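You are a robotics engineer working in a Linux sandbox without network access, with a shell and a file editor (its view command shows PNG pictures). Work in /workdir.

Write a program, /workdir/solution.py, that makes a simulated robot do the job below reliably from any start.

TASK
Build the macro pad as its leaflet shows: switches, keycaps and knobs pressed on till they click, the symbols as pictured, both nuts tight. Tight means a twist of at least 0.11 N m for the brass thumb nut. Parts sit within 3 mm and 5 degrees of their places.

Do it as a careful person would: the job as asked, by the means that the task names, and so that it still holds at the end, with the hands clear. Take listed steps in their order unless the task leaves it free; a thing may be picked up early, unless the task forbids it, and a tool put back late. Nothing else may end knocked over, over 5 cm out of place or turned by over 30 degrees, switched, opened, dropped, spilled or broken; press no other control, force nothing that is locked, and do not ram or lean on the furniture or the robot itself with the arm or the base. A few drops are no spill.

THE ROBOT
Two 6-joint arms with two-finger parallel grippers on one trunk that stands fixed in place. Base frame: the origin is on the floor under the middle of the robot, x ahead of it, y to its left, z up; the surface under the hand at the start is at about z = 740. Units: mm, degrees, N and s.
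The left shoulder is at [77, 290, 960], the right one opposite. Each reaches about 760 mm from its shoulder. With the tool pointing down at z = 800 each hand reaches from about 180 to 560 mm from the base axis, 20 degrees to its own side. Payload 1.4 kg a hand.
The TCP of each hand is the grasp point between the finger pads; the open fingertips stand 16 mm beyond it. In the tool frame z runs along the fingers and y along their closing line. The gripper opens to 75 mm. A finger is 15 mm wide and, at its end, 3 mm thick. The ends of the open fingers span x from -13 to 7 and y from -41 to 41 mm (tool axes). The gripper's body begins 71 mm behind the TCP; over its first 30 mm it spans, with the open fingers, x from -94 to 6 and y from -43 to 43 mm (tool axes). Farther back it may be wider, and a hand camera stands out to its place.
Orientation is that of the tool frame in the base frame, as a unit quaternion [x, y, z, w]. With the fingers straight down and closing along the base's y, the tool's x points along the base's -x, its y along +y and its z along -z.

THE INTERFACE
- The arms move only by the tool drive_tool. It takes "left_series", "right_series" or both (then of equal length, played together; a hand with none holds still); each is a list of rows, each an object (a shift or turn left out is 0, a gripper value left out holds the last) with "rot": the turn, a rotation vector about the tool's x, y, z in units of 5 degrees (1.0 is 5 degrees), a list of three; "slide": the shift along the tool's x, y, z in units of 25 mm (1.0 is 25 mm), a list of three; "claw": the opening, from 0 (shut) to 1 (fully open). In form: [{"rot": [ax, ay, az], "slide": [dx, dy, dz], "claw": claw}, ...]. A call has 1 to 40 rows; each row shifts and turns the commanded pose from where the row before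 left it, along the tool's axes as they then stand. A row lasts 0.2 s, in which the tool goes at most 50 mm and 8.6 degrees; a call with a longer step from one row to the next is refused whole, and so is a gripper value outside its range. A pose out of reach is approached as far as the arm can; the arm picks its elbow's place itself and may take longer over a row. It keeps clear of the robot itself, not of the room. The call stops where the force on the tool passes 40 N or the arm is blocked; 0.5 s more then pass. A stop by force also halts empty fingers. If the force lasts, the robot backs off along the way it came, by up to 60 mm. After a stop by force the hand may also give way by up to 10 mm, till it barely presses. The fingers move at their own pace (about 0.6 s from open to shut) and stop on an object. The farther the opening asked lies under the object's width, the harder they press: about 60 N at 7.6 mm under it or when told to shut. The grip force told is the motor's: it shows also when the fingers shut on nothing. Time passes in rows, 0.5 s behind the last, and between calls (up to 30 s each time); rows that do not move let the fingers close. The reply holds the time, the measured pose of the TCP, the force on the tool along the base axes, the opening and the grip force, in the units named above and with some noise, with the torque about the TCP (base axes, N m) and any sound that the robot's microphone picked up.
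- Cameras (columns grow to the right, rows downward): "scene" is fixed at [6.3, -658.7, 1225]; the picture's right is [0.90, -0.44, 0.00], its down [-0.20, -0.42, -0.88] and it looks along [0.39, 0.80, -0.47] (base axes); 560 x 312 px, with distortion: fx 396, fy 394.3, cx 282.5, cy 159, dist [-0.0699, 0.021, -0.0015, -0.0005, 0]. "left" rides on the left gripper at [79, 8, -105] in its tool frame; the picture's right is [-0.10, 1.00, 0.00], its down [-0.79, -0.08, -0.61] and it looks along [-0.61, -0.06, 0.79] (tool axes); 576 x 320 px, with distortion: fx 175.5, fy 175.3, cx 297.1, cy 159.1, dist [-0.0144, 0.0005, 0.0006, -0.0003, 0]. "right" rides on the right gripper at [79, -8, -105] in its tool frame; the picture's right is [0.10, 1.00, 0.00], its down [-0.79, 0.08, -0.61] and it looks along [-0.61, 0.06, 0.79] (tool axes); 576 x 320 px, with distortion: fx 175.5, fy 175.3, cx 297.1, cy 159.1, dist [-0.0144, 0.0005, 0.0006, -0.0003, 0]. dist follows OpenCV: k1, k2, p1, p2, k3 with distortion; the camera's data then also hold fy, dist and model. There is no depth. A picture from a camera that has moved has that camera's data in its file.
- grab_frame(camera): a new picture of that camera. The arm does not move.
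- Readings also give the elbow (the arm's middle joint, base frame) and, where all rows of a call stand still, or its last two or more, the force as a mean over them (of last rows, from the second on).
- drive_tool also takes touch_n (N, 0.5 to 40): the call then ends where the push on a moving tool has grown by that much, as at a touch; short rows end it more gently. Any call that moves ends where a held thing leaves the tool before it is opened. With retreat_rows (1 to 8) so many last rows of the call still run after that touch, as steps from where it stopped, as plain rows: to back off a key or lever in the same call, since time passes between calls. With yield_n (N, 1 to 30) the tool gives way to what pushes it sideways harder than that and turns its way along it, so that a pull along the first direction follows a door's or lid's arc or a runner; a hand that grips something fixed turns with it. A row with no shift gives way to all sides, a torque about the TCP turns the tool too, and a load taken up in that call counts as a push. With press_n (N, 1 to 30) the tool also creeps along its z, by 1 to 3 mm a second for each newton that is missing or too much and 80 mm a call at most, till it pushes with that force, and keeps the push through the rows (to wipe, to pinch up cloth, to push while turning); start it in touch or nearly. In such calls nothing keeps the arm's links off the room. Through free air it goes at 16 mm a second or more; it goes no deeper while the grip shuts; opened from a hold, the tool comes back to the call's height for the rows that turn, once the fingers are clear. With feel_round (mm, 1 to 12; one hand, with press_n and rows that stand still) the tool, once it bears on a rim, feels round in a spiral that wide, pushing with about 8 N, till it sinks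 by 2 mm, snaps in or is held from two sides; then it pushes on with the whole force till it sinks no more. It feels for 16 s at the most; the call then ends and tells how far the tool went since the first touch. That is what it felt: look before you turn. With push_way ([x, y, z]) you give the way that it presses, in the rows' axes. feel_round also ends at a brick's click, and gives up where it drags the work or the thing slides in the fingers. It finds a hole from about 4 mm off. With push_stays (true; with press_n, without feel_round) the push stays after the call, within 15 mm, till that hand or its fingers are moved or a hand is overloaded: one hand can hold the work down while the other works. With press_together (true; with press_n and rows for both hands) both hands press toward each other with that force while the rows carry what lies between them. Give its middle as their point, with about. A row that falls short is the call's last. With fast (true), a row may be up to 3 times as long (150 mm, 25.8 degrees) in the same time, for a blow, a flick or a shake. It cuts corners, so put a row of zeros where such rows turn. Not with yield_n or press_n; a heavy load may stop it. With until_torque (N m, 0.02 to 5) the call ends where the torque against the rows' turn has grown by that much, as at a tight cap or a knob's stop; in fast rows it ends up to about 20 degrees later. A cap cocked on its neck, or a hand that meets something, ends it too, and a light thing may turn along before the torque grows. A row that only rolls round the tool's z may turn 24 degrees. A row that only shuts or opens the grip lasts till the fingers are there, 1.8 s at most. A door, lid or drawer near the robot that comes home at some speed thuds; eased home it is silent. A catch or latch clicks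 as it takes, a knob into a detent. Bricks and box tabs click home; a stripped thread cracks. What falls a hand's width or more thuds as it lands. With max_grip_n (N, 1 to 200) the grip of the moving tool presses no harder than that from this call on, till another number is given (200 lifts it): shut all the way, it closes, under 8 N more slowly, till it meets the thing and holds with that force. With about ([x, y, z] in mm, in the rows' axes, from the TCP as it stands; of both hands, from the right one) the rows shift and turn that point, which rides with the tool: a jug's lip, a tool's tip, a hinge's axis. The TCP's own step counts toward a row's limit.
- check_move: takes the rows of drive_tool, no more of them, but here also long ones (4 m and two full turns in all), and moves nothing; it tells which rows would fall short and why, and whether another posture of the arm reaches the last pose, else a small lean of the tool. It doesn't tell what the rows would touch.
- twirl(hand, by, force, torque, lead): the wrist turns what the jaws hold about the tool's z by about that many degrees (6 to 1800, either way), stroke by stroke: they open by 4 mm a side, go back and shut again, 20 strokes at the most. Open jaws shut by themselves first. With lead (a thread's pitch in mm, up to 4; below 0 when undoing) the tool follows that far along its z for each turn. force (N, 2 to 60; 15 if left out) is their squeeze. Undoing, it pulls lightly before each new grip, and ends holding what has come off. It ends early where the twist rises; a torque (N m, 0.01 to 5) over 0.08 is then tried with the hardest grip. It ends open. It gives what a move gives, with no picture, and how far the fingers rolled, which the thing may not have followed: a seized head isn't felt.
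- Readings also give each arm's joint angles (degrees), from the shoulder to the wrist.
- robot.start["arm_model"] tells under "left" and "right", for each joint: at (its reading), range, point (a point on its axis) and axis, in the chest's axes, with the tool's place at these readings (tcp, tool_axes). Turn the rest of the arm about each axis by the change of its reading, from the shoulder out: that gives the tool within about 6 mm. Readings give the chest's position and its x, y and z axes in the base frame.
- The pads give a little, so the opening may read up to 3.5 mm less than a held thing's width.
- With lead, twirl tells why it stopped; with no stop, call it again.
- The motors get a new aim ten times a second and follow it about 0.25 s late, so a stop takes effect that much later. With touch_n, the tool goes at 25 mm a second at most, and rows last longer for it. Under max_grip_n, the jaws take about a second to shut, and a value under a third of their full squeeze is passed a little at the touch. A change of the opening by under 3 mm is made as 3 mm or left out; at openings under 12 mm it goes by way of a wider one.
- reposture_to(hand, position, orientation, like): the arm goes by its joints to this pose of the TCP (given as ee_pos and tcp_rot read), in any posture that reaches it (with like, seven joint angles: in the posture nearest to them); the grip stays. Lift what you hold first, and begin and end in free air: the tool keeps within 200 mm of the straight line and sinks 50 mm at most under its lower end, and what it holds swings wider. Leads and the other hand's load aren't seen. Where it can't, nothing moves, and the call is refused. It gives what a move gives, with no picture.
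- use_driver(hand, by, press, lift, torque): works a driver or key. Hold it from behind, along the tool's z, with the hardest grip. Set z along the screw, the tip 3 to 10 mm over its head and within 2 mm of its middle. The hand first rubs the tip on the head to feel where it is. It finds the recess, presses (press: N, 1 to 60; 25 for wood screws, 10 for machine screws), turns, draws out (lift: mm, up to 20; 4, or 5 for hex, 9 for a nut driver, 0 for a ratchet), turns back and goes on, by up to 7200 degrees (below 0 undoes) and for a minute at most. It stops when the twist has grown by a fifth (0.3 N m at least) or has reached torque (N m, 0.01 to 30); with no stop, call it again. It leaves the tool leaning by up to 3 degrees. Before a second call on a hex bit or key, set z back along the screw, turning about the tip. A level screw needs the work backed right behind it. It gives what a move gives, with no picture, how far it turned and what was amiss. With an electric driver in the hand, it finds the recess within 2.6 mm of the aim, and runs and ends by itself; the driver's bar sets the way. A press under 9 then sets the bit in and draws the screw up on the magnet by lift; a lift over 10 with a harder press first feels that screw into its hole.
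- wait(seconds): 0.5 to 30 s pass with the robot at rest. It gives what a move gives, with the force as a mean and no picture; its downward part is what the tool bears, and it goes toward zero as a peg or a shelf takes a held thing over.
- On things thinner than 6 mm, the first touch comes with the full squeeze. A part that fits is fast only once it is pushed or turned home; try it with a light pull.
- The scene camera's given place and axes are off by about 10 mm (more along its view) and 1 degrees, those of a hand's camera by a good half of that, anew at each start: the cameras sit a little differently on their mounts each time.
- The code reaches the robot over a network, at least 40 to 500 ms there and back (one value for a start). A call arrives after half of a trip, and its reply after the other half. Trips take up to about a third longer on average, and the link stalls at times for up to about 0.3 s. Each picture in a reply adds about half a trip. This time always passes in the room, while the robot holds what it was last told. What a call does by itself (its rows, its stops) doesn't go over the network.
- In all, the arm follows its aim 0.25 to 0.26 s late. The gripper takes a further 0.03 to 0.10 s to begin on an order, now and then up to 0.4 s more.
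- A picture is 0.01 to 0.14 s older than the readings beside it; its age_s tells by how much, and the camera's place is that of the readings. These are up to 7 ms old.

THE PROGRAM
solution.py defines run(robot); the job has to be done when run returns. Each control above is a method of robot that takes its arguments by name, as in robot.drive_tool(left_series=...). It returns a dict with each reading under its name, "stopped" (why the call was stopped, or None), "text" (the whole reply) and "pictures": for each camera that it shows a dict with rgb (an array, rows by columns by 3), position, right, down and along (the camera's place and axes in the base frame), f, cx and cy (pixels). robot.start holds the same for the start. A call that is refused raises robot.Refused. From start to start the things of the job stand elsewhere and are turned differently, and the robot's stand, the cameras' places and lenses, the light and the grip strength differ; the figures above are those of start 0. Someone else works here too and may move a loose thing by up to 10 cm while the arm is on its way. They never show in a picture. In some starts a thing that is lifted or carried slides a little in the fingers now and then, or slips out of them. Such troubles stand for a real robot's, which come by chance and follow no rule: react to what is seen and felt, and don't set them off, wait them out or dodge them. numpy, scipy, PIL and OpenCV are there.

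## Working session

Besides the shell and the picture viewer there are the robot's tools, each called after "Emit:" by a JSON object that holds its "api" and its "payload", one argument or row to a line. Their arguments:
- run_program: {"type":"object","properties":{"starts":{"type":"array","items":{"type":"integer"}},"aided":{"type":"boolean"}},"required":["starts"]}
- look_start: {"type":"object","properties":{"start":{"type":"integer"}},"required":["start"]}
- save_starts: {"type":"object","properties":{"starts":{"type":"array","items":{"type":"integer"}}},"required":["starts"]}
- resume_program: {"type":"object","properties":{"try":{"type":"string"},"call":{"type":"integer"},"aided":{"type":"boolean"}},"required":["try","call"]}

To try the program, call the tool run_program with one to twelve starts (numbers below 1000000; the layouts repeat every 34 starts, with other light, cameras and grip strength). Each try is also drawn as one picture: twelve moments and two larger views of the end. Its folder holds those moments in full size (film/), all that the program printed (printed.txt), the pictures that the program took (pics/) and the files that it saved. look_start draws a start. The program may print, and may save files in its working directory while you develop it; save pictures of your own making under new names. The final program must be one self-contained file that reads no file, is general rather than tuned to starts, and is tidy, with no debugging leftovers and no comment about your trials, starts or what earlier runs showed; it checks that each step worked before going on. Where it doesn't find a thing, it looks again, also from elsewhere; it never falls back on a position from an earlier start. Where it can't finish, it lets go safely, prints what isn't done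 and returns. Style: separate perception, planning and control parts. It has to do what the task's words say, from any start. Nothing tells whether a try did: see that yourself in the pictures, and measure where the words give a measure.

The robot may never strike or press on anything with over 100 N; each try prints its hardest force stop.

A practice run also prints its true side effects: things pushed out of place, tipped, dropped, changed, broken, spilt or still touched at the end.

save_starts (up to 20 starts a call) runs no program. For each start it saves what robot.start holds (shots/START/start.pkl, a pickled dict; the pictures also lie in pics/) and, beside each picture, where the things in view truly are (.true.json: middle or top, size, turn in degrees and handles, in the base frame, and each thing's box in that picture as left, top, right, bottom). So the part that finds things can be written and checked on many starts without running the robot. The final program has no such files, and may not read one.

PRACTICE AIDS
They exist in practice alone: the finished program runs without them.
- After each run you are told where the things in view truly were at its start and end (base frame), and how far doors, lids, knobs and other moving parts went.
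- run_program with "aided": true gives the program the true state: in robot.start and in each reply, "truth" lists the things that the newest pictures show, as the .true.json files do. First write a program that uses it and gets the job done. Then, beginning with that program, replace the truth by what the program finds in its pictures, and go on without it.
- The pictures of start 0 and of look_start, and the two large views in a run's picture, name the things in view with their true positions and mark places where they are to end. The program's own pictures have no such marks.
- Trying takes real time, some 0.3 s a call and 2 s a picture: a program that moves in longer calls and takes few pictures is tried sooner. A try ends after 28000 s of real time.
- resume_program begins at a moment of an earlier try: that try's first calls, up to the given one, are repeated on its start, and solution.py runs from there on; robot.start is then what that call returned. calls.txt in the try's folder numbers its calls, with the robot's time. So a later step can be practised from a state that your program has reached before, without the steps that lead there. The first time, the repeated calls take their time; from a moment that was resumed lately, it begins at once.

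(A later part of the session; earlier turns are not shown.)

```bash
cd /workdir; sed -n 130,399p src/g_planning.py
```

```text
def room_cost(room):
    return np.where(room > -0.5, np.maximum(2.5 - room, 0) ** 2, np.inf)


def reach_cost(arm, tools, hover=HOVER, ease=16.0):
    """A stretched arm is unsteady: the cost grows as the joints' margin falls under `ease`."""
    above = tools.copy()
    above[..., 2, 3] += hover
    margin = np.minimum(arm.margin(tools), arm.margin(above) + 3)
    cost = np.where(margin > 1, (np.maximum(ease - margin, 0) / 5) ** 2, np.inf)
    return cost + arm.crowding(tools) + arm.wariness(tools)


def lean_cost(leans):
    """The more the hand leans, the flatter the camera looks at the work."""
    return np.where(leans > 0, leans / 14 + (np.maximum(leans - 28, 0) / 8) ** 2, -leans / 9)


def tool_poses(R, middles, offset):
    """Tool poses of orientations R that have a part's middle at this offset; stacks are broadcast."""
    places = middles - (R @ np.asarray(offset, float)[..., None])[..., 0]
    T = np.zeros(places.shape[:-1] + (4, 4))
    T[..., :3, :3], T[..., :3, 3], T[..., 3, 3] = R, places, 1
    return T


def pad_point(lean):
    """Where a part's middle should lie between the finger pads: near the lowest corner of a leaning hand."""
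    return np.stack(np.broadcast_arrays(1.5 + 2.5 * np.clip(np.divide(lean, 20), -1.4, 1), 0.0, 13.0), -1)


def square_yaws(kind, R):
    """The yaws of the tool at which the fingers close squarely on the part's sides."""
    if not kind.period and abs(R[2, 2]) > 0.97:
        return YAWS
    normals = R.T[:2] if kind.period else [unit(np.cross(UP, R[:, 2]))]
    return np.array([wrap(np.degrees(np.arctan2(-n[0], n[1])) + half) for n in normals if abs(n[2]) < 0.5
                     for half in (0, 180)])


def squared(kind, R):
    """The part's orientation in the tool frame once the fingers have pressed its sides flat."""
    normal = max(R.T[:2], key=lambda n: abs(n[1])) if kind.period else unit(np.eye(3)[1] - R[1, 2] * R[:, 2])
    return exp_rot(np.cross(normal * np.sign(normal[1]), (0, 1, 0))) @ R


def free_spots(solids):
    """Places on the mat, off the case's way, where a part may be put down, and a cost for the cramped ones."""
    spots = np.array([(x, y, 8) for x in np.arange(-96, 97, 24.0) for y in np.arange(-275, 276, 25.0)])
    spots = spots[~inside(spots, (90, 160), (CASE_X, 0))]
    room = np.min([distance(spots, solid) for solid in solids[1:]], axis=0)
    return spots[room > 21], 0.1 * np.maximum(45 - room[room > 21], 0)


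def free_spot(arm, solids):
    """A pose of the tool, as it leans now, in which it sets the held part down on a free place."""
    spots, cramped = free_spots(solids)
    axes = np.array([rot_z(yaw) @ arm.tool[:3, :3] for yaw in YAWS])
    tools = tool_poses(axes, spots[:, None], arm.hold[:3, 3])
    costs = reach_cost(arm, tools) + cramped[:, None] + np.linalg.norm(spots - arm.tool[:3, 3], axis=1)[:, None] / 200
    tools, costs = tools.reshape(-1, 4, 4), costs.ravel()
    best = np.argsort(costs)[:60]
    return tools[best[(costs[best] + np.minimum(room_cost(clearance(tools[best], 28, solids[1:])), 50)).argmin()]]


class Grip:
    """One way to take a part: the arm, the tool's pose and the part's pose in the tool frame."""

    def __init__(self, arm, part, tool, yaw, lean, opening, square, cost):
        self.arm, self.tool, self.yaw, self.lean = arm, tool, yaw, lean
        self.opening, self.square, self.cost = opening, square, cost
        self.hold = inverse(tool) @ part.pose
        if square:
            self.hold[:3, :3] = squared(part.kind, self.hold[:3, :3])


class Planner:
    """Chooses the next pick of a part, and either its seat or a free spot on the mat to take it to.
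    After failures, `whim` adds chance to the costs, so that other ways get their turn."""
    SHIFTS = [((0, 0, 0), 0.0), ((0, 0, 1.4), 0.7), ((-2.5, 0, 0.5), 2.0), ((2.5, 0, 0.5), 2.0),
              ((2.5, 0, 3.5), 9.0)]
    GAPS = [(5.0, 0.0), (3.0, 1.5), (1.8, 4.0)]

    def __init__(self, arms, solids, part, seat, whim):
        self.arms, self.solids, self.part, self.kind, self.seat = arms, solids, part, part.kind, seat
        self.whim = whim
        self.grips = list(self._grips(1.0, YAWS)) or list(self._grips(0.3, np.arange(-180, 180, 5.0)))
        self.entries = [self._entry_costs(arm) for arm in arms]

    def _grips(self, care, yaws):
        R, middle = self.part.pose[:3, :3], self.part.pose[:3, 3]
        true_yaws = square_yaws(self.kind, R)
        others = [yaw for yaw in yaws if np.abs(wrap(true_yaws - yaw)).min(initial=90) > 10]
        if abs(R[2, 2]) < 0.97:
            others += list(wrap(true_yaws + 90))
        for i, yaw in enumerate(np.r_[true_yaws, others]):
            square = i < len(true_yaws)
            skew = abs(wrap(true_yaws - yaw, 90)).min(initial=20)
            leans = LEANS if square else LEANS[2:]
            width = np.ptp(self.kind.points @ (R.T @ tool_down(yaw)[:, 1]))
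            axes = np.array([tool_down(yaw, lean) for lean in leans])
            offsets = pad_point(leans * (R[2, 2] > 0.97 or not square))[:, None] + [shift for shift, _ in self.SHIFTS]
            shallow = np.where(leans, 2.0, 1.2) * (self.kind is SWITCH and self.part.upright)
            tools = tool_poses(axes[:, None], middle + np.outer(shallow, UP)[:, None], offsets)
            flat = tools.reshape(-1, 4, 4)
            reach = [reach_cost(arm, tools) for arm in self.arms]
            if not np.isfinite(reach).any():
                continue
            shut = clearance(flat, width, self.solids, care)
            costs = np.array([room_cost(np.minimum(clearance(flat, width + 2 * gap, self.solids, care), shut)) + extra
                              for gap, extra in self.GAPS]).reshape(len(self.GAPS), *tools.shape[:2])
            costs += np.array([extra for _, extra in self.SHIFTS]) + skew / 6
            for arm, arm_cost in zip(self.arms, reach):
                for j, lean in enumerate(leans):
                    total = costs[:, j] + arm_cost[j]
                    gap, shift = np.unravel_index(total.argmin(), total.shape)
                    if np.isfinite(total.min()):
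                        yield Grip(arm, self.part, tools[j, shift], yaw, lean, width + 2 * self.GAPS[gap][0], square,
                                   total.min() + self.whim())

    def _entry_costs(self, arm):
        """The cost of fitting the part, for each yaw (from the case's) and lean of the tool."""
        entry = self.seat.at(self.seat.mouth)
        tools = tool_poses(self.seat.case.pose[:3, :3] @ DOWN, entry[:3, 3], pad_point(LEANS))
        cost = reach_cost(arm, tools, 12, 23) + lean_cost(LEANS)
        possible = np.isfinite(cost)
        tools[..., 2, 3] -= 3
        room = clearance(tools[possible], self.kind.width + 2, self.solids)
        cost[possible] += np.where(room > -2.5, np.maximum(2 - room, 0), np.inf)
        return cost + self.whim(cost.shape)

    def _fits(self, spin):
        """The yaws, as indices, at which a tool that is turned by `spin` from the part can fit it."""
        if not self.kind.period:
            return np.arange(len(YAWS))
        return np.flatnonzero(np.abs(wrap(YAWS - spin - self.seat.YAW, self.kind.period)) < 7.6)

    def _entry(self, arm, R, yaw, lean):
        """The least cost, and the yaw for it, of fitting an upright part of orientation R from this grip."""
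        fits = self._fits(yaw - yaw_of(R))
        costs = self.entries[self.arms.index(arm)][fits, np.searchsorted(LEANS, lean)]
        return costs.min(), YAWS[fits[costs.argmin()]]

    def direct(self):
        """The best way straight to the seat: (cost, grip, yaw of the tool there)."""
        ways = [(np.inf, None, None)]
        for grip in self.grips if self.part.upright else []:
            if grip.square:
                cost, yaw = self._entry(grip.arm, self.part.pose, grip.yaw, grip.lean)
                ways.append((grip.cost + cost, grip, yaw))
        return min(ways, key=lambda way: way[0])

    def _landing(self, R):
        """The tilt in which a part let go in this orientation comes to rest, and the risk that it does not."""
        tilt = tilt_of(R)
        rest = min(self.kind.rests, key=lambda rest: abs(rest - tilt) - 6 * (rest == 0))
        return rest, ((rest - tilt) / 11) ** 2 + 8 * (abs(rest - tilt) > 33)

    def _next_grips(self, R):
        """For a part at rest in orientation R: (arm's index, yaw, lean's index, cost of what is then left)."""
        tilt = tilt_of(R)
        for yaw in square_yaws(self.kind, R):
            for j, lean in enumerate(LEANS):
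                for i, arm in enumerate(self.arms):
                    if tilt < 1:
                        left = self._entry(arm, R, yaw, lean)[0]
                    else:
                        turned = [tool_down(0, end) @ tool_down(yaw, lean).T @ R for end in LEANS[[0, -1]]]
                        left = min(REGRASP_COST * (1.5 + 1.5 * np.ceil(rest / 110) + 3 * (rest > tilt - 20)) + risk
                                   for rest, risk in map(self._landing, turned))
                    if np.isfinite(left):
                        yield i, yaw, j, left

    def staged(self):
        """The best way to a spot on the mat that brings the part nearer to its seat: (cost, grip, tool's pose)."""
        spots, cramped = free_spots(self.solids)
        tools = tool_poses(DOWN, spots[:, None, None], pad_point(0))
        reach = np.array([reach_cost(arm, tools) for arm in self.arms])
        prospects, ways = {}, []
        for grip in self.grips:
            for j, lean in enumerate(LEANS):
                R = tool_down(0, lean) @ grip.hold[:3, :3]
                rest, risk = self._landing(R)
                if lean != grip.lean and (self.part.upright or not grip.square):
                    continue
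                if tilt_of(R) % 180 > 0.1:
                    R = turn(unit(np.cross(UP, R[:, 2])), np.radians(rest - tilt_of(R))) @ R
                yaws = np.r_[square_yaws(self.kind, R)[:1], yaw_of(R) * bool(self.kind.period)]
                key = rest, *np.rint(wrap(yaws) / 15), *np.rint(R[:, 2])
                if key not in prospects:
                    prospects[key] = np.full(reach.shape[1:3], np.inf)
                    for i, yaw, k, left in self._next_grips(R):
                        costs = np.roll(reach[i, :, :, k], -round(yaw / 15), axis=1) + left
                        prospects[key] = np.minimum(prospects[key], costs)
                costs = reach[self.arms.index(grip.arm), :, :, j] + prospects[key]
                costs = costs + cramped[:, None] + np.linalg.norm(spots - self.part.pose[:3, 3], axis=1)[:, None] / 300
                costs += grip.cost + risk + REGRASP_COST + abs(lean) / 40
                for best in np.argsort(costs, axis=None)[:6 + 400 // len(self.grips)]:
                    spot, yaw = np.unravel_index(best, costs.shape)
                    ways.append((costs[spot, yaw], grip, spots[spot], DOWN[yaw, j]))
        best = np.inf, None, None
        for cost, grip, spot, axes in sorted(ways, key=lambda way: way[0]):
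            if cost >= best[0]:
                break
            tool = resting(self.kind, axes @ grip.hold[:3, :3], spot) @ inverse(grip.hold)
            tool[2, 3] += max(0, 1.2 - apply(tool, hand_points(0)[0])[:, 2].min())
            cost += room_cost(clearance(tool[None], grip.opening, self.solids[1:]) - 1)[0]
            best = min(best, (cost, grip, tool), key=lambda way: way[0])
        return best


SIGHTS = [(rot_y(-23) @ UP, 0.0), (rot_y(-6) @ UP, 3.0)]   # lines from the camera clear of the fingers; their cost
LOOK_OPENING = 20.0


def best_view(arms, solids, point, distances, others, whim):
    """The arm and the tool's pose for a picture of the point, from another side than these pictures."""
    ways = []
    for arm, (rank, far), (sight, extra) in product(arms, enumerate(distances), SIGHTS):
        tools = tool_poses(DOWN[:, 2:].reshape(-1, 3, 3), point, arm.model.mount[:3, 3] + far * sight)
        rays = tools[:, :3, :3] @ sight
        cost = reach_cost(arm, tools, 0) + 2 * arm.crowding(tools) + whim(len(tools))
        cost += extra + 2 * rank + 3 * arm.parked + ((np.degrees(np.arccos(-rays[:, 2])) - 35) / 14) ** 2
        cost += tools[:, :2, 0] @ (np.clip(point[:2], -BOARD + 60, BOARD - 60) - point[:2]) / 60
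        for other in others:
            cost += 8 * np.exp(-((rays - unit(point - other.eye)) ** 2).sum(1) / 0.5 ** 2)
        cost += 10 * behind(point - 3 * UP, point - far * rays, [solid[:2] for solid in solids])
        cost[(tools[:, 2] @ (FINGER_FRONT, 0, FINGER_TIP, 1)) < point[2] + 17.5] = np.inf
        ways += [(value, arm, tool) for value, tool in zip(cost, tools) if np.isfinite(value)]
    for _, arm, tool in sorted(ways, key=lambda way: way[0]):
        if arm.leaflet.room(tool) > 20 and clearance(tool[None], LOOK_OPENING, solids)[0] > 7:
            return arm, tool
    return None, None


def best_grasp(arms, solids, places, yaws, opening, offset, whim):
    """The cheapest way to have a point of the hand at each of these poses in turn: (cost, arm, yaw, lean)."""
    leans = LEANS[3:8]
    axes = np.array([[tool_down(yaw, lean) for lean in leans] for yaw in yaws])
    tools = np.array([T @ tool_poses(axes, np.zeros(3), offset) for T in places])
    room = room_cost(clearance(tools[0].reshape(-1, 4, 4), opening, solids)).reshape(axes.shape[:2])
    costs = np.array([reach_cost(arm, tools, 15, 23).sum(0) + room + lean_cost(leans) for arm in arms])
    costs += whim(costs.shape)
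    arm, yaw, lean = np.unravel_index(costs.argmin(), costs.shape)
    return costs.min(), arms[arm], yaws[yaw], leans[lean]


def fingertip(lean):
    """The lowest point of the shut fingers."""
    return np.array([1.5 + 5.5 * np.sign(lean), 0, FINGER_TIP])


def nut_tool(middle, yaw, lean):
    """The tool's pose for turning a nut by its knurled rim."""
    return tool_poses(tool_down(yaw, lean), middle + 2 * UP, pad_point(lean) - 1.5 * UP)


def best_stroke(arms, solids, middle):
    """The longest easy stroke round a nut: the arm, the tool's lean and its yaws, clockwise."""
    yaws, ways = np.arange(200, -201, -5.0), []
    for lean in LEANS[3:7]:
        tools = np.array([nut_tool(middle, yaw, lean) for yaw in yaws])
        free = clearance(tools, NUT.width + 9, solids) > 0
        for arm in arms:
            easy = np.r_[False, free & (arm.margin(tools) > 9) & (arm.crowding(tools) < 4), False]
            for first, last in np.flatnonzero(np.diff(easy)).reshape(-1, 2):
                spare = max(0, last - first - (25 if lean else 37)) // 2
                stroke = yaws[first + spare:last - spare]
                ways.append((np.ptp(stroke) - 2 * lean + spare, arm, lean, stroke))
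    return max(ways, key=lambda way: way[0], default=(0, None, 0, []))[1:]
```

```bash
cd /workdir; cat src/h_arm.py; cat dev/dbg.py dev/stub.py
```

```text
# =============================================================================
# Control: one arm
# =============================================================================
class Trouble(Exception):
    """A step did not go as planned."""


class Missing(Trouble):
    """A thing is not where it was, or has left the fingers."""


class Arm:
    """Drives one arm in its joint space, against the joints' friction and softness."""
    STIFFNESS = np.array([80, 80, 80, 10, 10, 10.0])      # N m / rad
    STICKY = np.radians([0.5, 0.25, 0.3, 1.0, 1.0, 1.0])  # how readily each joint is used for a correction
    MOST_LEAD = np.radians([[-1], [1]]) * [1.0, 1.5, 1.5, 2.0, 2.0, 4.0]
    KICK = np.radians([0.2, 0.3, 0.4, 0.4, 0.4, 0.4])
    FRICTION = np.radians([0.28, 0.78, 0.47, 0.36, 0.45, 0.42])
    SAG = np.radians([0, -0.13, -0.15, 0.03, 0, 0])
    SAFE_Z = 75.0
    SHORT = "out of reach"

    def __init__(self, robot, hand, leaflet):
        self.robot, self.hand, self.leaflet = robot, hand, leaflet
        self.held, self.hold, self.mishaps = None, None, []
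        self.clicks, self.parked, self.adrift = 0, False, False
        self.side = 1 if hand == "left" else -1
        self.kinematics = Kinematics(robot.start, hand)
        self.model = HandModel(self.kinematics, Picture(robot.start["pictures"][hand]))
        self.q = self.aim = self.kinematics.zero
        self.command = self.kinematics.tool
        self.read(robot.start)

    @property
    def lead(self):
        return self.aim - self.q

    @property
    def tool(self):
        return self.model.tool(self.q, self.lead)

    @property
    def rest(self):
        """The aim at which every joint stays in the middle of its friction."""
        return self.q + self.SAG

    def band(self, q):
        """The leads at which the joints begin to move either way; the shoulder's friction grows with the reach."""
        reach = np.linalg.norm(self.kinematics.forward(q)[:2, 3] - self.kinematics.points[0, :2])
        return self.SAG + np.outer((-1, 1), self.FRICTION * (1, 0.1 + 0.9 * reach / 400, 1, 1, 1, 1))

    def read(self, reply):
        def value(name):
            return reply[f"{self.hand}_{name}"]

        q = np.radians(value("joint angles"))[Kinematics.JOINTS]
        T, J = self.kinematics.jacobian(q)
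        error = difference(T, pose(Rotation.from_quat(value("tcp_rot")).as_matrix(), value("ee_pos")))
        weight = np.r_[np.full(3, 15.0), np.full(3, 1000.0)]
        J = J * weight[:, None]
        q += np.linalg.solve(J.T @ J + 1500 ** 2 * np.eye(6), J.T @ (weight * error))
        self.model.moved(q - self.q)
        self.q = q
        self.opening, self.grip = value("opening"), value("grip_force")
        log("read", self, np.array(value("contact_force")), np.array(value("wrist_torque")))
        sounds = [line for line in reply["text"].splitlines() if line.startswith("heard")]
        self.clicks += sum("snap" in line or "click" in line for line in sounds)
        log("reply", self, reply)

    def margin(self, T):
        return self.kinematics.margin(self.model.joints(T))

    def resync(self):
        """After a stop, the command lies near the readings."""
        self.aim, self.command, self.adrift = self.q, self.kinematics.forward(self.q), True

    def anchor(self):
        """Sets the command to a known pose again, in free air."""
        self.rise(max(0, self.SAFE_Z - self.tool[2, 3]))
        aim, self.adrift = self.rest, False
        T = self.kinematics.forward(aim)
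        with suppress(self.robot.Refused):
            reply = self.robot.reposture_to(hand=self.hand, position=T[:3, 3].tolist(),
                                            orientation=Rotation.from_matrix(T[:3, :3]).as_quat().tolist(),
                                            like=np.degrees(np.insert(aim, 2, 0)).tolist())
            self.aim, self.command = aim, T
            self.read(reply)
            self.check_hold(reply["stopped"])

    def play(self, aims, opening=None, **options):
        """Commands these joint angles, a row each. Returns why the arm stopped early, if it did."""
        path, command, last = [], self.command, self.aim
        for aim in aims:
            size = difference(command, self.kinematics.forward(aim))
            count = int(max(np.linalg.norm(size[:3]) / 42, np.degrees(np.linalg.norm(size[3:])) / 7.5)) + 1
            for i in range(1, count + 1):
                q = last + (aim - last) * i / count
                step = inverse(command) @ self.kinematics.forward(q)
                step[:3, 3] = step[:3, 3].round(1)
                rot = (np.degrees(log_rot(step[:3, :3])) / 5).round(2)
                row = {"rot": rot.tolist(), "slide": (step[:3, 3] / 25).tolist()}
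                if opening is not None:
                    row["claw"] = float(np.clip(opening / WIDEST, 0, 1))
                command = command @ pose(exp_rot(np.radians(rot) * 5), step[:3, 3])
                path.append((row, q, command))
            last = aim
        for i in range(0, len(path), 40):
            part = path[i:i + 40]
            reply = self.robot.drive_tool(**{f"{self.hand}_series": [row for row, _, _ in part]}, **options)
            self.read(reply)
            _, self.aim, self.command = part[-1]
            stopped = reply["stopped"] or (self.SHORT if self.SHORT in reply["text"] else None)
            if stopped:
                self.resync()
            self.check_hold(stopped)
            if stopped:
                return stopped
        return None

    def check_hold(self, stopped):
        """What has left the fingers is taken to lie somewhere under them."""
        if self.held and (self.opening < 9 or "left the tool" in (stopped or "")):
            lost, self.held = self.held, None
            lost.pose = shifted(lost.pose, ((self.tool @ self.hold)[:3, 3] - lost.pose[:3, 3]) * (1, 1, 0))
            lost.lost = True
            raise Missing("something has slipped out of the fingers")

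    def fingers(self, opening, rows=1, **options):
        return self.play([self.rest] * rows, opening, **options)

    def follow(self, joints, opening=None, **options):
        """Goes through these joint angles, aiming ahead of each by as much as friction holds back."""
        lead, last, aims, run = self.lead, self.q, [], np.zeros(6)
        for q in joints:
            step = q - last
            run = np.where(run * step > 0, run, 0) + step
            lead = np.clip(lead + np.where(np.abs(run) > 0.003, 4 * step, 0), *self.band(q))
            aims.append(q + lead)
            last = q
        return self.play(aims, opening, **options)

    def crowding(self, tools):
        """A cost that grows as the hand nears the robot's own plinth or shoulder."""
        room = np.minimum(self.plinth_room(tools), self.shoulder_room(tools))
        return np.where(room > 4, (np.maximum(28 - room, 0) / 7) ** 2, np.inf)

    def wariness(self, tools):
        """A cost for poses like those in which something has gone wrong."""
        cost = np.zeros(tools.shape[:-2])
        for T in self.mishaps:
            turned = (3 - (tools[..., :3, :3] * T[:3, :3]).sum((-1, -2))) / np.radians(12) ** 2
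            cost += 7 * np.exp(-turned - ((tools[..., :3, 3] - T[:3, 3]) ** 2).sum(-1) / 35 ** 2)
        return cost

    def plinth_room(self, tools):
        points = outer_points(inverse(self.model.base) @ tools)
        u, v = points[..., 0] - PLINTH[0], points[..., 2] - PLINTH[1]
        return (np.hypot(np.maximum(u, 0), np.maximum(v, 0)) + np.minimum(np.maximum(u, v), 0)).min(-1)

    def shoulder_room(self, tools):
        camera = (inverse(self.model.base) @ tools @ self.model.mount)[..., :2, 3]
        return np.linalg.norm(camera - self.kinematics.points[0, :2], axis=-1) - SHOULDER_ROOM

    def within_reach(self, T):
        """The pose, drawn toward the shoulder as far as it takes to reach it."""
        inward = unit((apply(self.model.base, self.kinematics.points[0]) - T[:3, 3]) * (1, 1, 0))
        poses = np.array([shifted(T, inward * d) for d in range(0, 80, 3)])
        return poses[np.argmax(np.minimum(self.margin(poses), 3))]

    def eased(self, T, floor):
        """A pose on the way, moved clear of the things on the table, the leaflet and the robot."""
        T = raised(T, max(0, floor - T[2, 3]))
        T = shifted(T, self.leaflet.normal * max(0, 22 - self.leaflet.room(T)))
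        T = shifted(T, np.array([0.7, 0, 0.7]) * max(0, 22 - self.plinth_room(T)))
        return self.within_reach(shifted(T, np.array([1.2, 0, 0]) * max(0, 15 - self.shoulder_room(T))))

    @staticmethod
    def line(start, end, step):
        """Poses along the straight line between two."""
        way = difference(start, end)
        count = int(max(np.linalg.norm(way[:3]), np.degrees(np.linalg.norm(way[3:])) * 4) / step) + 1
        return np.array([nudged(start, way * (i + 1) / count) for i in range(count)])

    def slide(self, T, step=10.0, **options):
        """A straight move."""
        joints = self.model.joints(self.line(self.tool, T, step))
        if self.kinematics.margin(joints).min() < -5:
            raise Trouble("a pose is out of reach")
        return self.follow(joints, **options)

    def route(self, T, height):
        """Joint angles for the way up, across at this height and down to the pose."""
        now = self.tool
        tops = [raised(P, max(0, height - P[2, 3])) for P in (now, T)]
        up, down = ([self.within_reach(P) for P in self.line(*ends, 12)] for ends in ((now, tops[0]), (T, tops[1])))
        start, end = self.model.joints(np.array([up[-1], down[-1]]))
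        count = int(np.degrees(np.abs(end - start) * (2, 2, 1.5, 1, 1, 1)).max() / 7) + 1
        across = []
        for i in range(1, count):
            q = start + (end - start) * i / count
            eased = self.model.joints(self.eased(self.model.tool(q), height))
            across.append(eased if self.kinematics.margin(eased) > 0 and np.abs(eased - q).max() < 1 else q)
        return [*self.model.joints(np.array(up)), *across, end, *self.model.joints(np.array(down[::-1] + [T]))]

    def travel(self, T, opening=None):
        """Goes to the pose over the things on the table; where the arm falls short on the way, it tries higher."""
        if self.adrift:
            self.anchor()
        for height in (self.SAFE_Z, self.SAFE_Z + 30):
            stopped = self.follow(self.route(T, height), opening)
            if not stopped or stopped == self.SHORT and np.linalg.norm(self.error(T)[:3]) < 20:
                return
            if stopped != self.SHORT:
                break
            if self.crowding(self.tool) > 0:
                self.slide(shifted(self.tool, (30, 0, 10)))
        raise Trouble(f"the {self.hand} arm was stopped: {stopped}")

    def rise(self, height):
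        return self.slide(self.within_reach(raised(self.tool, height)), 5)

    def park(self):
        """Goes out of the other arm's way, high over the table's side."""
        if not self.parked:
            self.travel(self.model.base @ pose(tool_down(20 * self.side), (260, 450 * self.side, 960)))
            self.parked = True

    def correct(self, error, point):
        """One small step that takes out this error of a point of the hand, by the nimbler joints."""
        weight = np.r_[np.full(3, 1 / 0.4), np.full(3, 1 / np.radians(1.0))]
        J = self.model.jacobian(self.q, self.lead, point) * weight[:, None]
        scale = self.STICKY * max(1.0, np.linalg.norm(error[:3]) / 3, np.degrees(np.linalg.norm(error[3:])))
        step = np.linalg.solve(J.T @ J + np.diag(scale ** -2), J.T @ (weight * error))
        band = self.band(self.q)
        edge_lead = np.where(step > 0, band[1], band[0])
        wanted = np.clip(np.abs(step) / np.radians(0.15), 0, 1)
        slack = np.maximum((0.5 * edge_lead - self.lead) * np.sign(step), 0) * np.sign(step)
        lead = self.lead + 0.8 * step + wanted ** 2 * slack
        return self.play([self.q + np.clip(lead, *(band + self.MOST_LEAD))])

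    def settle(self, T, across=0.7, along=1.0, point=(0, 0, 10), tries=12):
        """Corrects till a point of the hand is within these distances, level and in height, of its goal.
        A stretched arm is unsteady and is given more leeway."""
        leeway = np.interp(np.degrees(self.q[2] - self.kinematics.offsets[2]), (14, 26), (2.5, 1))
        across, along = leeway * across, leeway * along
        for attempt in range(tries + 1):
            error = self.error(T, point)
            if (np.linalg.norm(error[:2]) < across and abs(error[2]) < along
                    and np.linalg.norm(error[3:]) < np.radians(1.5)):
                return True
            if attempt < tries:
                error[2] = np.sign(error[2]) * max(abs(error[2]) - along / 3, 0)
                if self.correct(error, apply(self.tool, point)):
                    break
        return False

    def error(self, T, point=(0, 0, 10)):
        offset = pose(p=point)
        return difference(self.tool @ offset, T @ offset)

    def peck(self, T, trim, lift, depth):
        """Lifts the hand and lowers it through the pose T. Every joint makes its last move the same way each
        time, so the hand lands where it did before, but for the change of `trim`."""
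        above, through, below = self.model.joints(np.array([raised(T, h) for h in (lift, 1.5, -depth)]))
        way = np.where(np.abs(below - above) > 0.002, np.sign(below - above), (1, 1, 1, 1, -1, 1))
        ahead, back = (np.where(way * side < 0, *self.band(through)) for side in (1, -1))
        extra = np.linalg.solve(self.model.jacobian(self.q, 0, T[:3, 3]), trim)
        out = above - way * np.maximum(self.KICK - np.abs(through - above), 0) + back + extra
        down = [through + (below - through) * share + ahead + extra for share in np.linspace(0, 1, 4)]
        return self.play([self.q + back + extra, out, out, down[0], *down])

    def load(self, force, point, torque=(0, 0, 0)):
        """The change of aim with which the hand pushes with this force (N) and torque (N m) at a point."""
        J = self.model.jacobian(self.q, self.lead, point)
        return J.T @ np.r_[np.asarray(force) / 1000, torque] / self.STIFFNESS
import lib,traceback
from lib import *
class Counter:
    def __init__(s,robot,n=0): s.r=robot;s.n=n;s.start=robot.start;s.Refused=robot.Refused;s.limit=10**9;s.end=time.time()+4200
    def __getattr__(s,k):
        if k.startswith('__'): raise AttributeError(k)
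        def f(**a):
            s.n+=1
            if s.n>s.limit or time.time()>s.end: s.limit=10**9;s.end+=300;raise TimeoutError('limit')
            return getattr(s.r,k)(**a)
        return f
def notes(r): return [l for l in r['text'].split('\n') if l and not l.startswith(('left_','right_','chest','truth','clock')) and 'joints allow' not in l]
def a2(x,d=1): return '['+' '.join(f'{v:.{d}f}' for v in np.ravel(x))+']'
class Log:
    def __init__(s,robot,job,origin):
        s.robot,s.job,s.origin=robot,job,origin;s.F=open('log.txt','a');s.truth=[];s.P=open('pics.pk','ab');s.t0=time.time();s.last=None;s.clock=0
        snap=Cell.snap
        def snap2(c,arm):
            p=snap(c,arm);p.n=robot.n;p.truth=s.truth;p.meta=dict(n=robot.n,hand=arm.hand,opening=arm.opening,hold=arm.hold if arm.held else None,mount=arm.model.mount,K=p.K,dist=p.dist);s.flush();s.last=p;return p
        Cell.snap=snap2
        play0=Arm.play;s.M=open('moves.pk','ab')
        def play2(a,aims,opening=None,**o):
            q0,a0=a.q,a.aim;r=play0(a,aims,opening,**o)
            pickle.dump(dict(n=robot.n,hand=a.hand,q0=q0,a0=a0,aims=np.array(aims)[-12:],q=a.q,stopped=r,by=sys._getframe(1).f_code.co_name,held=a.held is not None,band=a.band(a.q),force=a.force,z=a.tool[2,3]),s.M);s.M.flush();return r
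        Arm.play=play2
    def flush(s):
        p=s.last
        if p is not None: pickle.dump(dict(p.meta,pose=p.pose,truth=p.truth,case=s.job.cell.case.pose,frame=s.job.cell.frame.pose,located=getattr(p,'located',None)),s.P);s.P.flush();s.last=None
    def near(s,xyz,names=('switch','nut','keycap','knob','frame')):
        L=[t for t in s.truth if any(k in t['name'] for k in names)]
        if not L: return ''
        t=min(L,key=lambda t:np.linalg.norm(t['p']-xyz))
        return f"<{t['name'].replace('key switch','sw').replace('brass thumb ','').replace('encoder ','').replace(' keycap','')} {a2(t['p'],0)} y{t['yaw']:.0f} t{t['tilt']}>" if np.linalg.norm(t['p']-xyz)<30 else '<->'
    def fmt(s,x):
        if isinstance(x,(bool,np.bool_)): return str(int(x))
        if isinstance(x,(float,np.floating)): return f'{x:.2f}' if abs(x)<10 else f'{x:.1f}' if abs(x)<100 else f'{x:.0f}'
        if isinstance(x,np.ndarray):
            if x.shape==(4,4): return f'{a2(x[:3,3])}y{yaw_of(x):.0f}t{tilt_of(x):.0f}'
            if x.shape==(6,): return a2(x[:3])+a2(np.degrees(x[3:]) if np.abs(x[3:]).max()<.3 else x[3:])
            return a2(x,2 if np.abs(x).max(initial=0)<.5 else 1)
        if isinstance(x,Picture): return f'#{x.n}'+('' if getattr(x,'located',1) else '!')
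        if isinstance(x,Part): return f'{x.kind.name} {s.fmt(x.pose)}'
        if isinstance(x,Grip): return f'({x.arm.hand} y{x.yaw:.0f} l{x.lean:.0f} o{x.opening:.0f} sq{int(x.square)} c{x.cost:.1f})'
        if isinstance(x,(list,tuple)): return '('+' '.join(s.fmt(v) for v in x)+')'
        return str(x)
    def __call__(s,tag,*w):
        more=''
        if tag=='reply':
            s.clock=w[1]['clock'];w=notes(w[1])
            if not w: return
        elif tag=='frame':
            s.truth=[dict(t,p=np.array(t['centre'])-s.origin) for t in w[1].get('truth',[])] if s.origin is not None else [];return
        elif tag=='read': w[0].force,w[0].torque=w[1:];return
        elif tag=='locate':
            w[0].located=w[1];w=w[1:]
            if w[0] and all(f>=.45*n or n<40 for f,n in w[1]) and np.abs(w[2][:3]).max()<2.5: return
        elif tag=='spots': w=[(round(a,1),b[:2].astype(int).tolist()) for a,b in w[0]][:24]
        elif tag in('inspect','hover'): more=s.near(w[4][:3,3])
        elif tag in('peck','pressed','gauge','top','seen','stroke','closed','put','framed','deeper'):
            a=[a for a in s.job.cell.arms if not a.parked][0];more=s.near(apply(a.tool,(1.5,0,13 if tag!='seen' else 30)))+' case'+a2(s.job.cell.case.pose[:2,3])+f'{yaw_of(s.job.cell.case.pose):.1f}'
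        elif tag=='DONE': more=f'clock {s.clock:.0f} real {time.time()-s.t0:.0f} cpu {time.process_time():.0f}'
        print(s.robot.n,tag,*[s.fmt(x) for x in w],more,flush=True,file=s.F)
def attach(job,robot):
    for o in [job,job.cell]+job.cell.arms: o.robot=robot
def play(robot,select=None,prepare=None,resume=None,go_on=True,limit=2600):
    S=int(os.getcwd().split('start')[-1].split('_')[0]) if 'start' in os.getcwd() else -1
    if resume:
        n,job,steps,origin=pickle.load(open(resume,'rb'));robot=Counter(robot,n);attach(job,robot)
    else:
        robot=Counter(robot);job=Job(robot);steps=job.steps();fr=[t for t in robot.start.get('truth',[]) if 'frame' in t['name']]
        origin=np.array(fr[0]['centre'])+[60,0,-13] if fr else None
    robot.limit=limit;L=lib.log=Log(robot,job,origin);L('origin',origin);failed=[]
    if select: steps=select(S,steps,job)
    if prepare: prepare(S,job,L)
    while steps and robot.n<limit:
        attach(job,None);P,job.scout.pictures=job.scout.pictures,[]
        pickle.dump((robot.n,job,steps,origin),open(f'{robot.n:04d}.ck','wb'));attach(job,robot);job.scout.pictures=P
        name,step=steps.pop(0)
        try: ok=job.persist(step)
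        except Exception as e:
            print(repr(e));L('CRASH',''.join(traceback.format_exc().splitlines(True)[-12:]));failed.append(name);break
        L('DONE' if ok else 'FAILED',name)
        if not ok:
            failed.append(name)
            if not go_on or len(failed)>1: break
    job.persist(job.withdraw);L.flush();print('failed',failed,'left',len(steps),'calls',robot.n)
def flip_all(job):
    job.refresh();P=[p for p in job.cell.loose() if not p.upright]
    if not P: return True
    job.move_one_of(P);return False
import sys;sys.path.insert(0,'/workdir/dev')
from dbg import *
def run(robot): play(robot,None,limit=2400)
```

```bash
cd /workdir; ls runs/049_start300 | head -40; awk '$1>=440 && $1<=520' runs/049_start300/log.txt | cut -c1-230 | head -70; grep -n "green\|DONE" runs/049_start301/log.txt | cut -c1-200 | tail -30
```

```text
0000.ck
0021.ck
0130.ck
0211.ck
0270.ck
0304.ck
0346.ck
0409.ck
0446.ck
0800.ck
calls.txt
film
film.png
log.txt
moves.pk
pics
pics.pk
printed.txt
solution.py
440 peck [0.00 0.00] [0.2 0.6 -0.2] 2.70 0 #440 <sw [19 6 28] y180 t1> case[19.1 -0.6]-0.6
442 peck [0.00 0.00] [0.0 -0.5 -4.0] 2.10 0 #442 <sw [19 5 24] y179 t1> case[19.1 -0.6]-0.6
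443 reply heard: snap 
444    held -61.9 0.00 0.00 -0.00 
444 pressed 1 6.13 0.00 #444 <sw [19 5 22] y179 t0> case[19.1 -0.6]-0.6
446 DONE switch 5 clock 868 real 1021 cpu 139
446 plan frame 0.00 left (-90 0.00 0) 
455    frame 0.77 173 [0.2 1.0 -0.7][0.6 0.4 0.1] 
456 reply stopped in row 8 (left hand): the held thing left the tool; the commanded pose is now the measured one 
456 TROUBLE something has slipped out of the fingers 
461 locate 1 ((186 199) (53 136) (1 139)) [-0.4 -0.0 -0.2][0.1 -0.0 0.0] 
463 locate 1 ((204 218) (49 117) (0 131)) [-0.4 -0.2 0.3][0.1 0.0 -0.1] 
465 locate 1 ((276 280) (64 134) (0 138)) [-0.2 -0.1 0.2][-0.1 0.0 -0.2] 
465 plan frame 1.17 left (-90 0.00 0) 
490 TROUBLE the frame does not lie well in the fingers 
491 plan frame 3.59 left (-90 20.0 -15) 
494 locate 1 ((69 115) (54 64) (81 167)) [0.4 -1.2 -4.5][-0.0 -0.2 -0.1] 
504 locate 1 ((69 111) (56 61) (68 160)) [0.1 0.3 1.0][-0.1 -0.3 0.1] 
513 locate 1 ((106 112) (55 62) (66 160)) [0.2 0.5 0.9][0.0 0.1 -0.0] 
515 TROUBLE the frame does not lie well in the fingers 
516 plan frame 6.16 right (90 38.0 -15) 
16:20 DONE finding the board clock 46 real 37 cpu 7
28:101 inspect [102.5 -185.0 7.0] 3 896 green keycap [99.8 -183.7 6.4]y-46t0 (#97 #95 #101) <green [100 -184 6] y-45 t0>
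36:129 stock (nut [144.7 42.8 -4.9]y0t0 switch [157.7 -2.9 -3.3]y67t0 switch [164.7 103.8 -4.0]y42t0 nut [159.6 215.2 -4.9]y0t0 switch [-51.9 206.1 8.1]y27t0 switch [-92.7 284.0 8.2]y-5t0 switch [-5.1
37:129 DONE finding the parts clock 438 real 560 cpu 85
38:129 DONE drawing the case nearer clock 438 real 560 cpu 85
56:178 DONE switch 1 clock 531 real 649 cpu 93
78:230 DONE switch 2 clock 614 real 733 cpu 101
92:261 DONE switch 3 clock 663 real 777 cpu 106
107:297 DONE switch 4 clock 717 real 836 cpu 111
130:393 DONE switch 5 clock 862 real 946 cpu 118
155:451 DONE the frame clock 942 real 1006 cpu 121
206:624 DONE nut 1 clock 1358 real 1373 cpu 131
252:780 DONE nut 2 clock 1741 real 1709 cpu 138
272:840 DONE the red keycap clock 1831 real 1777 cpu 142
273:840 plan fit green keycap [99.8 -183.7 6.4]y-46t0 (left y-46 l45 o28 sq1 c0.1) 7.86 -90.0 
274:843 hover 754 786 790 0 [99.9 -183.8 6.4]y-44t0 [100.4 -184.3 6.0]y47t0 #843 <green [100 -184 6] y-45 t0>
275:858 closed 16.1 17.8 [0.6 0.3 -0.8][-0.2 0.2 0.6] [9.0 0.0 15.2] wanted [4.0 0.0 13.0] <green [100 -184 6] y-45 t0> case[60.1 -0.3]-0.2
279:869 gauge [21.0 0.0] [4.5 -2.3 0.1] 3.40 [8.5 -0.1 15.5] #869 <green [86 61 32] y-93 t2> case[60.0 0.1]-0.1
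281:871 gauge [21.0 0.0] [-2.0 0.5 0.0] 4.20 [8.4 -0.1 15.6] #871 <green [80 64 32] y-93 t1> case[60.2 0.3]-0.1
282:876 peck [0.00 0.00] [0.0 -1.0 -1.5] 3.00 0 #876 <green [61 62 34] y-94 t2> case[60.1 0.3]-0.0
285:878 pressed 1 2.71 0.88 #878 <green [60 62 33] y-94 t2> case[60.1 0.3]-0.0
286:880 DONE the green keycap clock 1894 real 1824 cpu 145
300:930 DONE the white keycap clock 1964 real 1875 cpu 148
314:968 DONE the yellow keycap clock 2018 real 1924 cpu 151
328:1006 DONE the blue keycap clock 2072 real 1971 cpu 154
342:1052 DONE knob 1 clock 2145 real 2031 cpu 161
356:1083 DONE knob 2 clock 2201 real 2082 cpu 166
```

```bash
cd /workdir; sed -n 1,215p src/c_tracking.py
```

```text
# =============================================================================
# Perception: pictures, and the poses of the large things from their edges
# =============================================================================
class Picture:
    """A hand camera's picture, with its lens and its pose in the world."""
    blur = 0.7

    def __init__(self, data):
        self.rgb = np.asarray(data["rgb"], np.float32)
        self.height, self.width = self.rgb.shape[:2]
        self.K = np.array([[data["f"], 0, data["cx"]], [0, data.get("fy", data["f"]), data["cy"]], [0, 0, 1]])
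        self.dist = np.array(data.get("dist", np.zeros(5)), float)
        axes = np.array([data["right"], data["down"], data["along"]]).T
        self.reported = pose(Rotation.from_matrix(axes).as_matrix(), data["position"])
        self.pose, self.scenery = self.reported, []
        self.light, self.usual_light = None, np.full(3, self.rgb.mean())
        self.shade = 1.0                  # the least share of the mat's light that falls on a part
        self.hidden = np.zeros((self.height, self.width), np.uint8)

    @property
    def eye(self):
        return self.pose[:3, 3]

    def local(self, points):
        return (np.asarray(points, float) - self.eye) @ self.pose[:3, :3]

    def project(self, points):
        return self.project_local(self.local(points))

    def project_local(self, X):
        depth = np.maximum(X[..., 2], 1.0)
        x, y = X[..., 0] / depth, X[..., 1] / depth
        k1, k2, p1, p2 = self.dist[:4]
        r = np.minimum(x * x + y * y, 6.0)
        gain = 1 + k1 * r + k2 * r * r
        near = r < 6
        u = x * gain + near * (2 * p1 * x * y + p2 * (r + 2 * x * x))
        v = y * gain + near * (p1 * (r + 2 * y * y) + 2 * p2 * x * y)
        return np.stack([self.K[0, 0] * u + self.K[0, 2], self.K[1, 1] * v + self.K[1, 2]], -1)

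    def sample(self, uv, image=None):
        uv = uv.astype(np.float32)
        return cv2.remap(self.rgb if image is None else image, uv[..., 0], uv[..., 1], cv2.INTER_LINEAR,
                         borderMode=cv2.BORDER_REPLICATE)

    def outline(self, points):
        return cv2.convexHull(self.project(points).astype(np.float32))[:, 0]

    def hide(self, points, margin=1):
        """Marks the convex hull of the points as covered."""
        outline = [np.rint(np.clip(self.outline(points), -5000, 5000) * 8).astype(np.int32)]
        cv2.fillPoly(self.hidden, outline, 1, shift=3)
        cv2.polylines(self.hidden, outline, True, 1, 2 * margin, shift=3)

    def shows(self, uv):
        """Which pixels lie in the picture and off the robot's own hand."""
        uv = np.clip(uv, -9, 9999).astype(np.float32)
        flat = uv.reshape(-1, uv.shape[-2], 2)
        blocked = cv2.remap(self.hidden, flat[..., 0], flat[..., 1], cv2.INTER_NEAREST, borderValue=1)
        return blocked.reshape(uv.shape[:-1]) == 0


OUTLINE, GLOSSY, CREASE, LINE = range(4)    # a glossy outline may be lighter or darker than what is behind it
WARM = np.array([1.0, 0.0, -1.0])
BRIGHT = np.array([1.0, 1.0, 1.0]) / 3
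BLUISH = np.array([0.0, -0.5, 1.5])


def edge(a, b, face, other, contrast, kind=OUTLINE, spacing=4.0):
    """Samples along an edge between two faces, one to a row. `contrast` weighs the colours so that
    the step from outside to inside comes to about 1 or more, as a share of the brightness."""
    a, b = np.array(a, float), np.array(b, float)
    count = max(2, round(np.linalg.norm(b - a) / spacing))
    points = a + np.outer((np.arange(count) + 0.5) / count, b - a)
    return np.c_[points, np.tile(np.r_[unit(b - a), face, other, contrast, kind], (count, 1))]


def rim(middle, half, z, face, contrast, kind=OUTLINE, hole=False, spacing=4.0, trim=0.0):
    """The four edges round a level rectangle, or round a rectangular hole."""
    rows = []
    for side in np.array([[1, 0, 0], [0, 1, 0], [-1, 0, 0], [0, -1, 0]], float):
        along = np.cross(UP, side)
        size = np.r_[half, 0]
        centre, reach = np.r_[middle, z] + side * size, along * (size - trim)
        rows.append(edge(centre - reach, centre + reach, face, -side if hole else side, contrast, kind, spacing))
    return np.vstack(rows)


def round_hole(y, radius, z, contrast):
    angles = np.linspace(0, 2 * np.pi, int(radius * 3) + 3, endpoint=False)
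    out = np.c_[np.cos(angles), np.sin(angles), 0 * angles]
    same = np.ones((len(out), 1))
    return np.c_[out * radius + (0, y, z), np.cross(UP, out), same * UP, -out, same * contrast, same * CREASE]


def board_edges():
    rows = [rim((0, 0), MAT, 0, UP, -WARM / 0.25, CREASE, spacing=5)]
    for x in np.arange(-106, 100, 20.0):
        rows.append(edge((x, -286, 0), (x, 274, 0), UP, (1, 0, 0), BRIGHT / 0.03, LINE, 10))
    for y in np.arange(-286, 280, 20.0):
        rows.append(edge((-106, y, 0), (94, y, 0), UP, (0, 1, 0), BRIGHT / 0.03, LINE, 10))
    for pad in PADS:
        rows += [rim(pad, (PAD_HALF, PAD_HALF), z, face, -BRIGHT / 0.4, trim=1)
                 for z, face in ((PAD_HEIGHT, UP), (0, -UP))]
    return np.vstack(rows)


def case_edges(open_sockets=range(5)):
    rows = [rim((0, 0), PLATE - 0.5, CASE_FEET - CASE_HEIGHT, -UP, -BRIGHT / 0.35, spacing=7),
            rim((0, 0), PLATE + (0.3, -0.1), -0.35, UP, BRIGHT / 0.35, GLOSSY, spacing=3)]
    rows += [rim((0, SOCKETS_Y[i]), (SOCKET_HALF + 0.1,) * 2, 0, UP, BLUISH / 0.4, CREASE, True, 3, 1)
             for i in open_sockets]
    return np.vstack(rows)


def frame_edges(loose=True):
    rows = [rim((0, 0), PLATE, FRAME_HEIGHT, UP, WARM / 0.5, spacing=3, trim=4),
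            rim((0, 0), PLATE - 0.5, 0.4, -UP, WARM / 0.5, spacing=5, trim=4),
            rim((0, WINDOW_Y), WINDOW - 0.2, FRAME_HEIGHT, UP, WARM / 0.5, hole=True, spacing=3, trim=1)]
    if loose:
        rows += [round_hole(y, 3.0, FRAME_HEIGHT, WARM / 0.6) for y in STUDS_Y]
        rows += [round_hole(y, 6.2, FRAME_HEIGHT, WARM / 0.6) for y in SHAFTS_Y]
    return np.vstack(rows)


def finger_edges(opening):
    rows, dark, front = [], -BRIGHT / 0.5, (1, 0, 0)
    for side in (-1, 1):
        outer = [(FINGER_FRONT, side * (opening / 2 + thick), z) for z, _, thick in FINGER]
        inner = [(FINGER_FRONT, side * opening / 2, z) for z, _, _ in FINGER]
        back = [(x, side * opening / 2, z) for z, x, _ in FINGER]
        inward = (0, -side, 0)
        rows += [edge(outer[0], outer[1], front, unit((0, side, 0.17)), dark, spacing=2),
                 edge(outer[1], outer[2], front, unit((0, side, 0.4)), dark, spacing=2)[:10],
                 edge(inner[0], inner[1], front, inward, dark, spacing=2),
                 edge(inner[0], back[0], inward, UP, dark, spacing=2)[1:],
                 edge(back[0], back[1], inward, (-0.8, 0, 0.6), dark, spacing=2)]
    return np.vstack(rows)


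def corners(low, high):
    return np.array(np.meshgrid(*zip(low, high))).reshape(3, -1).T.astype(float)


def hand_hulls(opening):
    """The fingers and the palm as convex sets of points in the tool frame."""
    hulls = [corners(*PALM), corners((-52, -opening / 2 - 26, -80), (8, opening / 2 + 26, -58))]
    for side in (-1, 1):
        rings = [corners((x, side * opening / 2, z), (FINGER_FRONT, side * (opening / 2 + thick), z))
                 for z, x, thick in FINGER]
        hulls += [np.vstack(pair) for pair in zip(rings, rings[1:])]
    return hulls


def box(T, low, high):
    """A box as its middle's pose and its half sizes."""
    low, high = np.array(low, float), np.array(high, float)
    return T @ pose(p=(low + high) / 2), (high - low) / 2


def frame_boxes():
    """The wooden frame as four boxes round its window."""
    (x, y), (a, b) = PLATE, WINDOW
    spans = [(-x, -y, -a, y), (a, -y, x, y), (-a, -y, a, WINDOW_Y - b), (-a, WINDOW_Y + b, a, y)]
    return [box(np.eye(4), (x0, y0, 0), (x1, y1, FRAME_HEIGHT)) for x0, y0, x1, y1 in spans]


def slab(T, half, low, high):
    return box(T, (*np.negative(half), low), (*half, high))


def posts(case):
    """The studs and the shafts as boxes."""
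    return [slab(case @ pose(p=(0, y, 0)), (radius, radius), 0, height)
            for ys, radius, height in ((STUDS_Y, 2.0, STUD_HEIGHT), (SHAFTS_Y, 3.0, SHAFT_HEIGHT)) for y in ys]


def board_boxes():
    boxes = [slab(np.eye(4), BOARD, TABLE_Z, 0)]
    boxes += [slab(pose(p=(*pad, 0)), (PAD_HALF, PAD_HALF), 0, PAD_HEIGHT) for pad in PADS]
    return boxes + [slab(pose(p=(FRAME_X, y, 0)), RAIL, 0, RAIL_HEIGHT) for y in RAILS_Y]


def scenery(case, frame):
    """All the large things as boxes, in the order in which they are drawn; holes are flat ones."""
    boxes = board_boxes() + [slab(np.eye(4), MAT, 0, 0.01), slab(case, PLATE, CASE_FEET - CASE_HEIGHT, 0)] + posts(case)
    boxes += [slab(case @ pose(p=(0, y, 0)), (SOCKET_HALF, SOCKET_HALF), 0, 0.01) for y in SOCKETS_Y]
    boxes += [(frame @ T, half) for T, half in frame_boxes()]
    boxes += [slab(frame @ pose(p=(0, y, FRAME_HEIGHT)), (half, half), 0, 0.01)
              for ys, half in ((STUDS_Y, 2.7), (SHAFTS_Y, 5.5)) for y in ys]
    return sorted(boxes, key=lambda entry: round(entry[0][2, 3] + entry[1][2], 3))


def behind(eye, points, boxes):
    """Which points are hidden from the eye by one of the boxes."""
    hidden = np.zeros(len(points), bool)
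    for T, half in boxes:
        start = (eye - T[:3, 3]) @ T[:3, :3]
        ray = (points - eye) @ T[:3, :3] + 1e-9
        a, b = (-half - start) / ray, (half - start) / ray
        enter, leave = np.minimum(a, b).max(1), np.maximum(a, b).min(1)
        hidden |= (enter < leave) & (leave > 0) & (enter < 1)
    return hidden


def spread(shift, turn_deg):
    """Covariance of a pose from its spread in mm and degrees (one value, or one for each axis)."""
    return np.diag(np.r_[np.broadcast_to(shift, 3), np.radians(np.broadcast_to(turn_deg, 3))] ** 2 + 1e-12)


class Body:
    """A rigid thing that is followed by its edges; without a covariance it stands fixed."""
```

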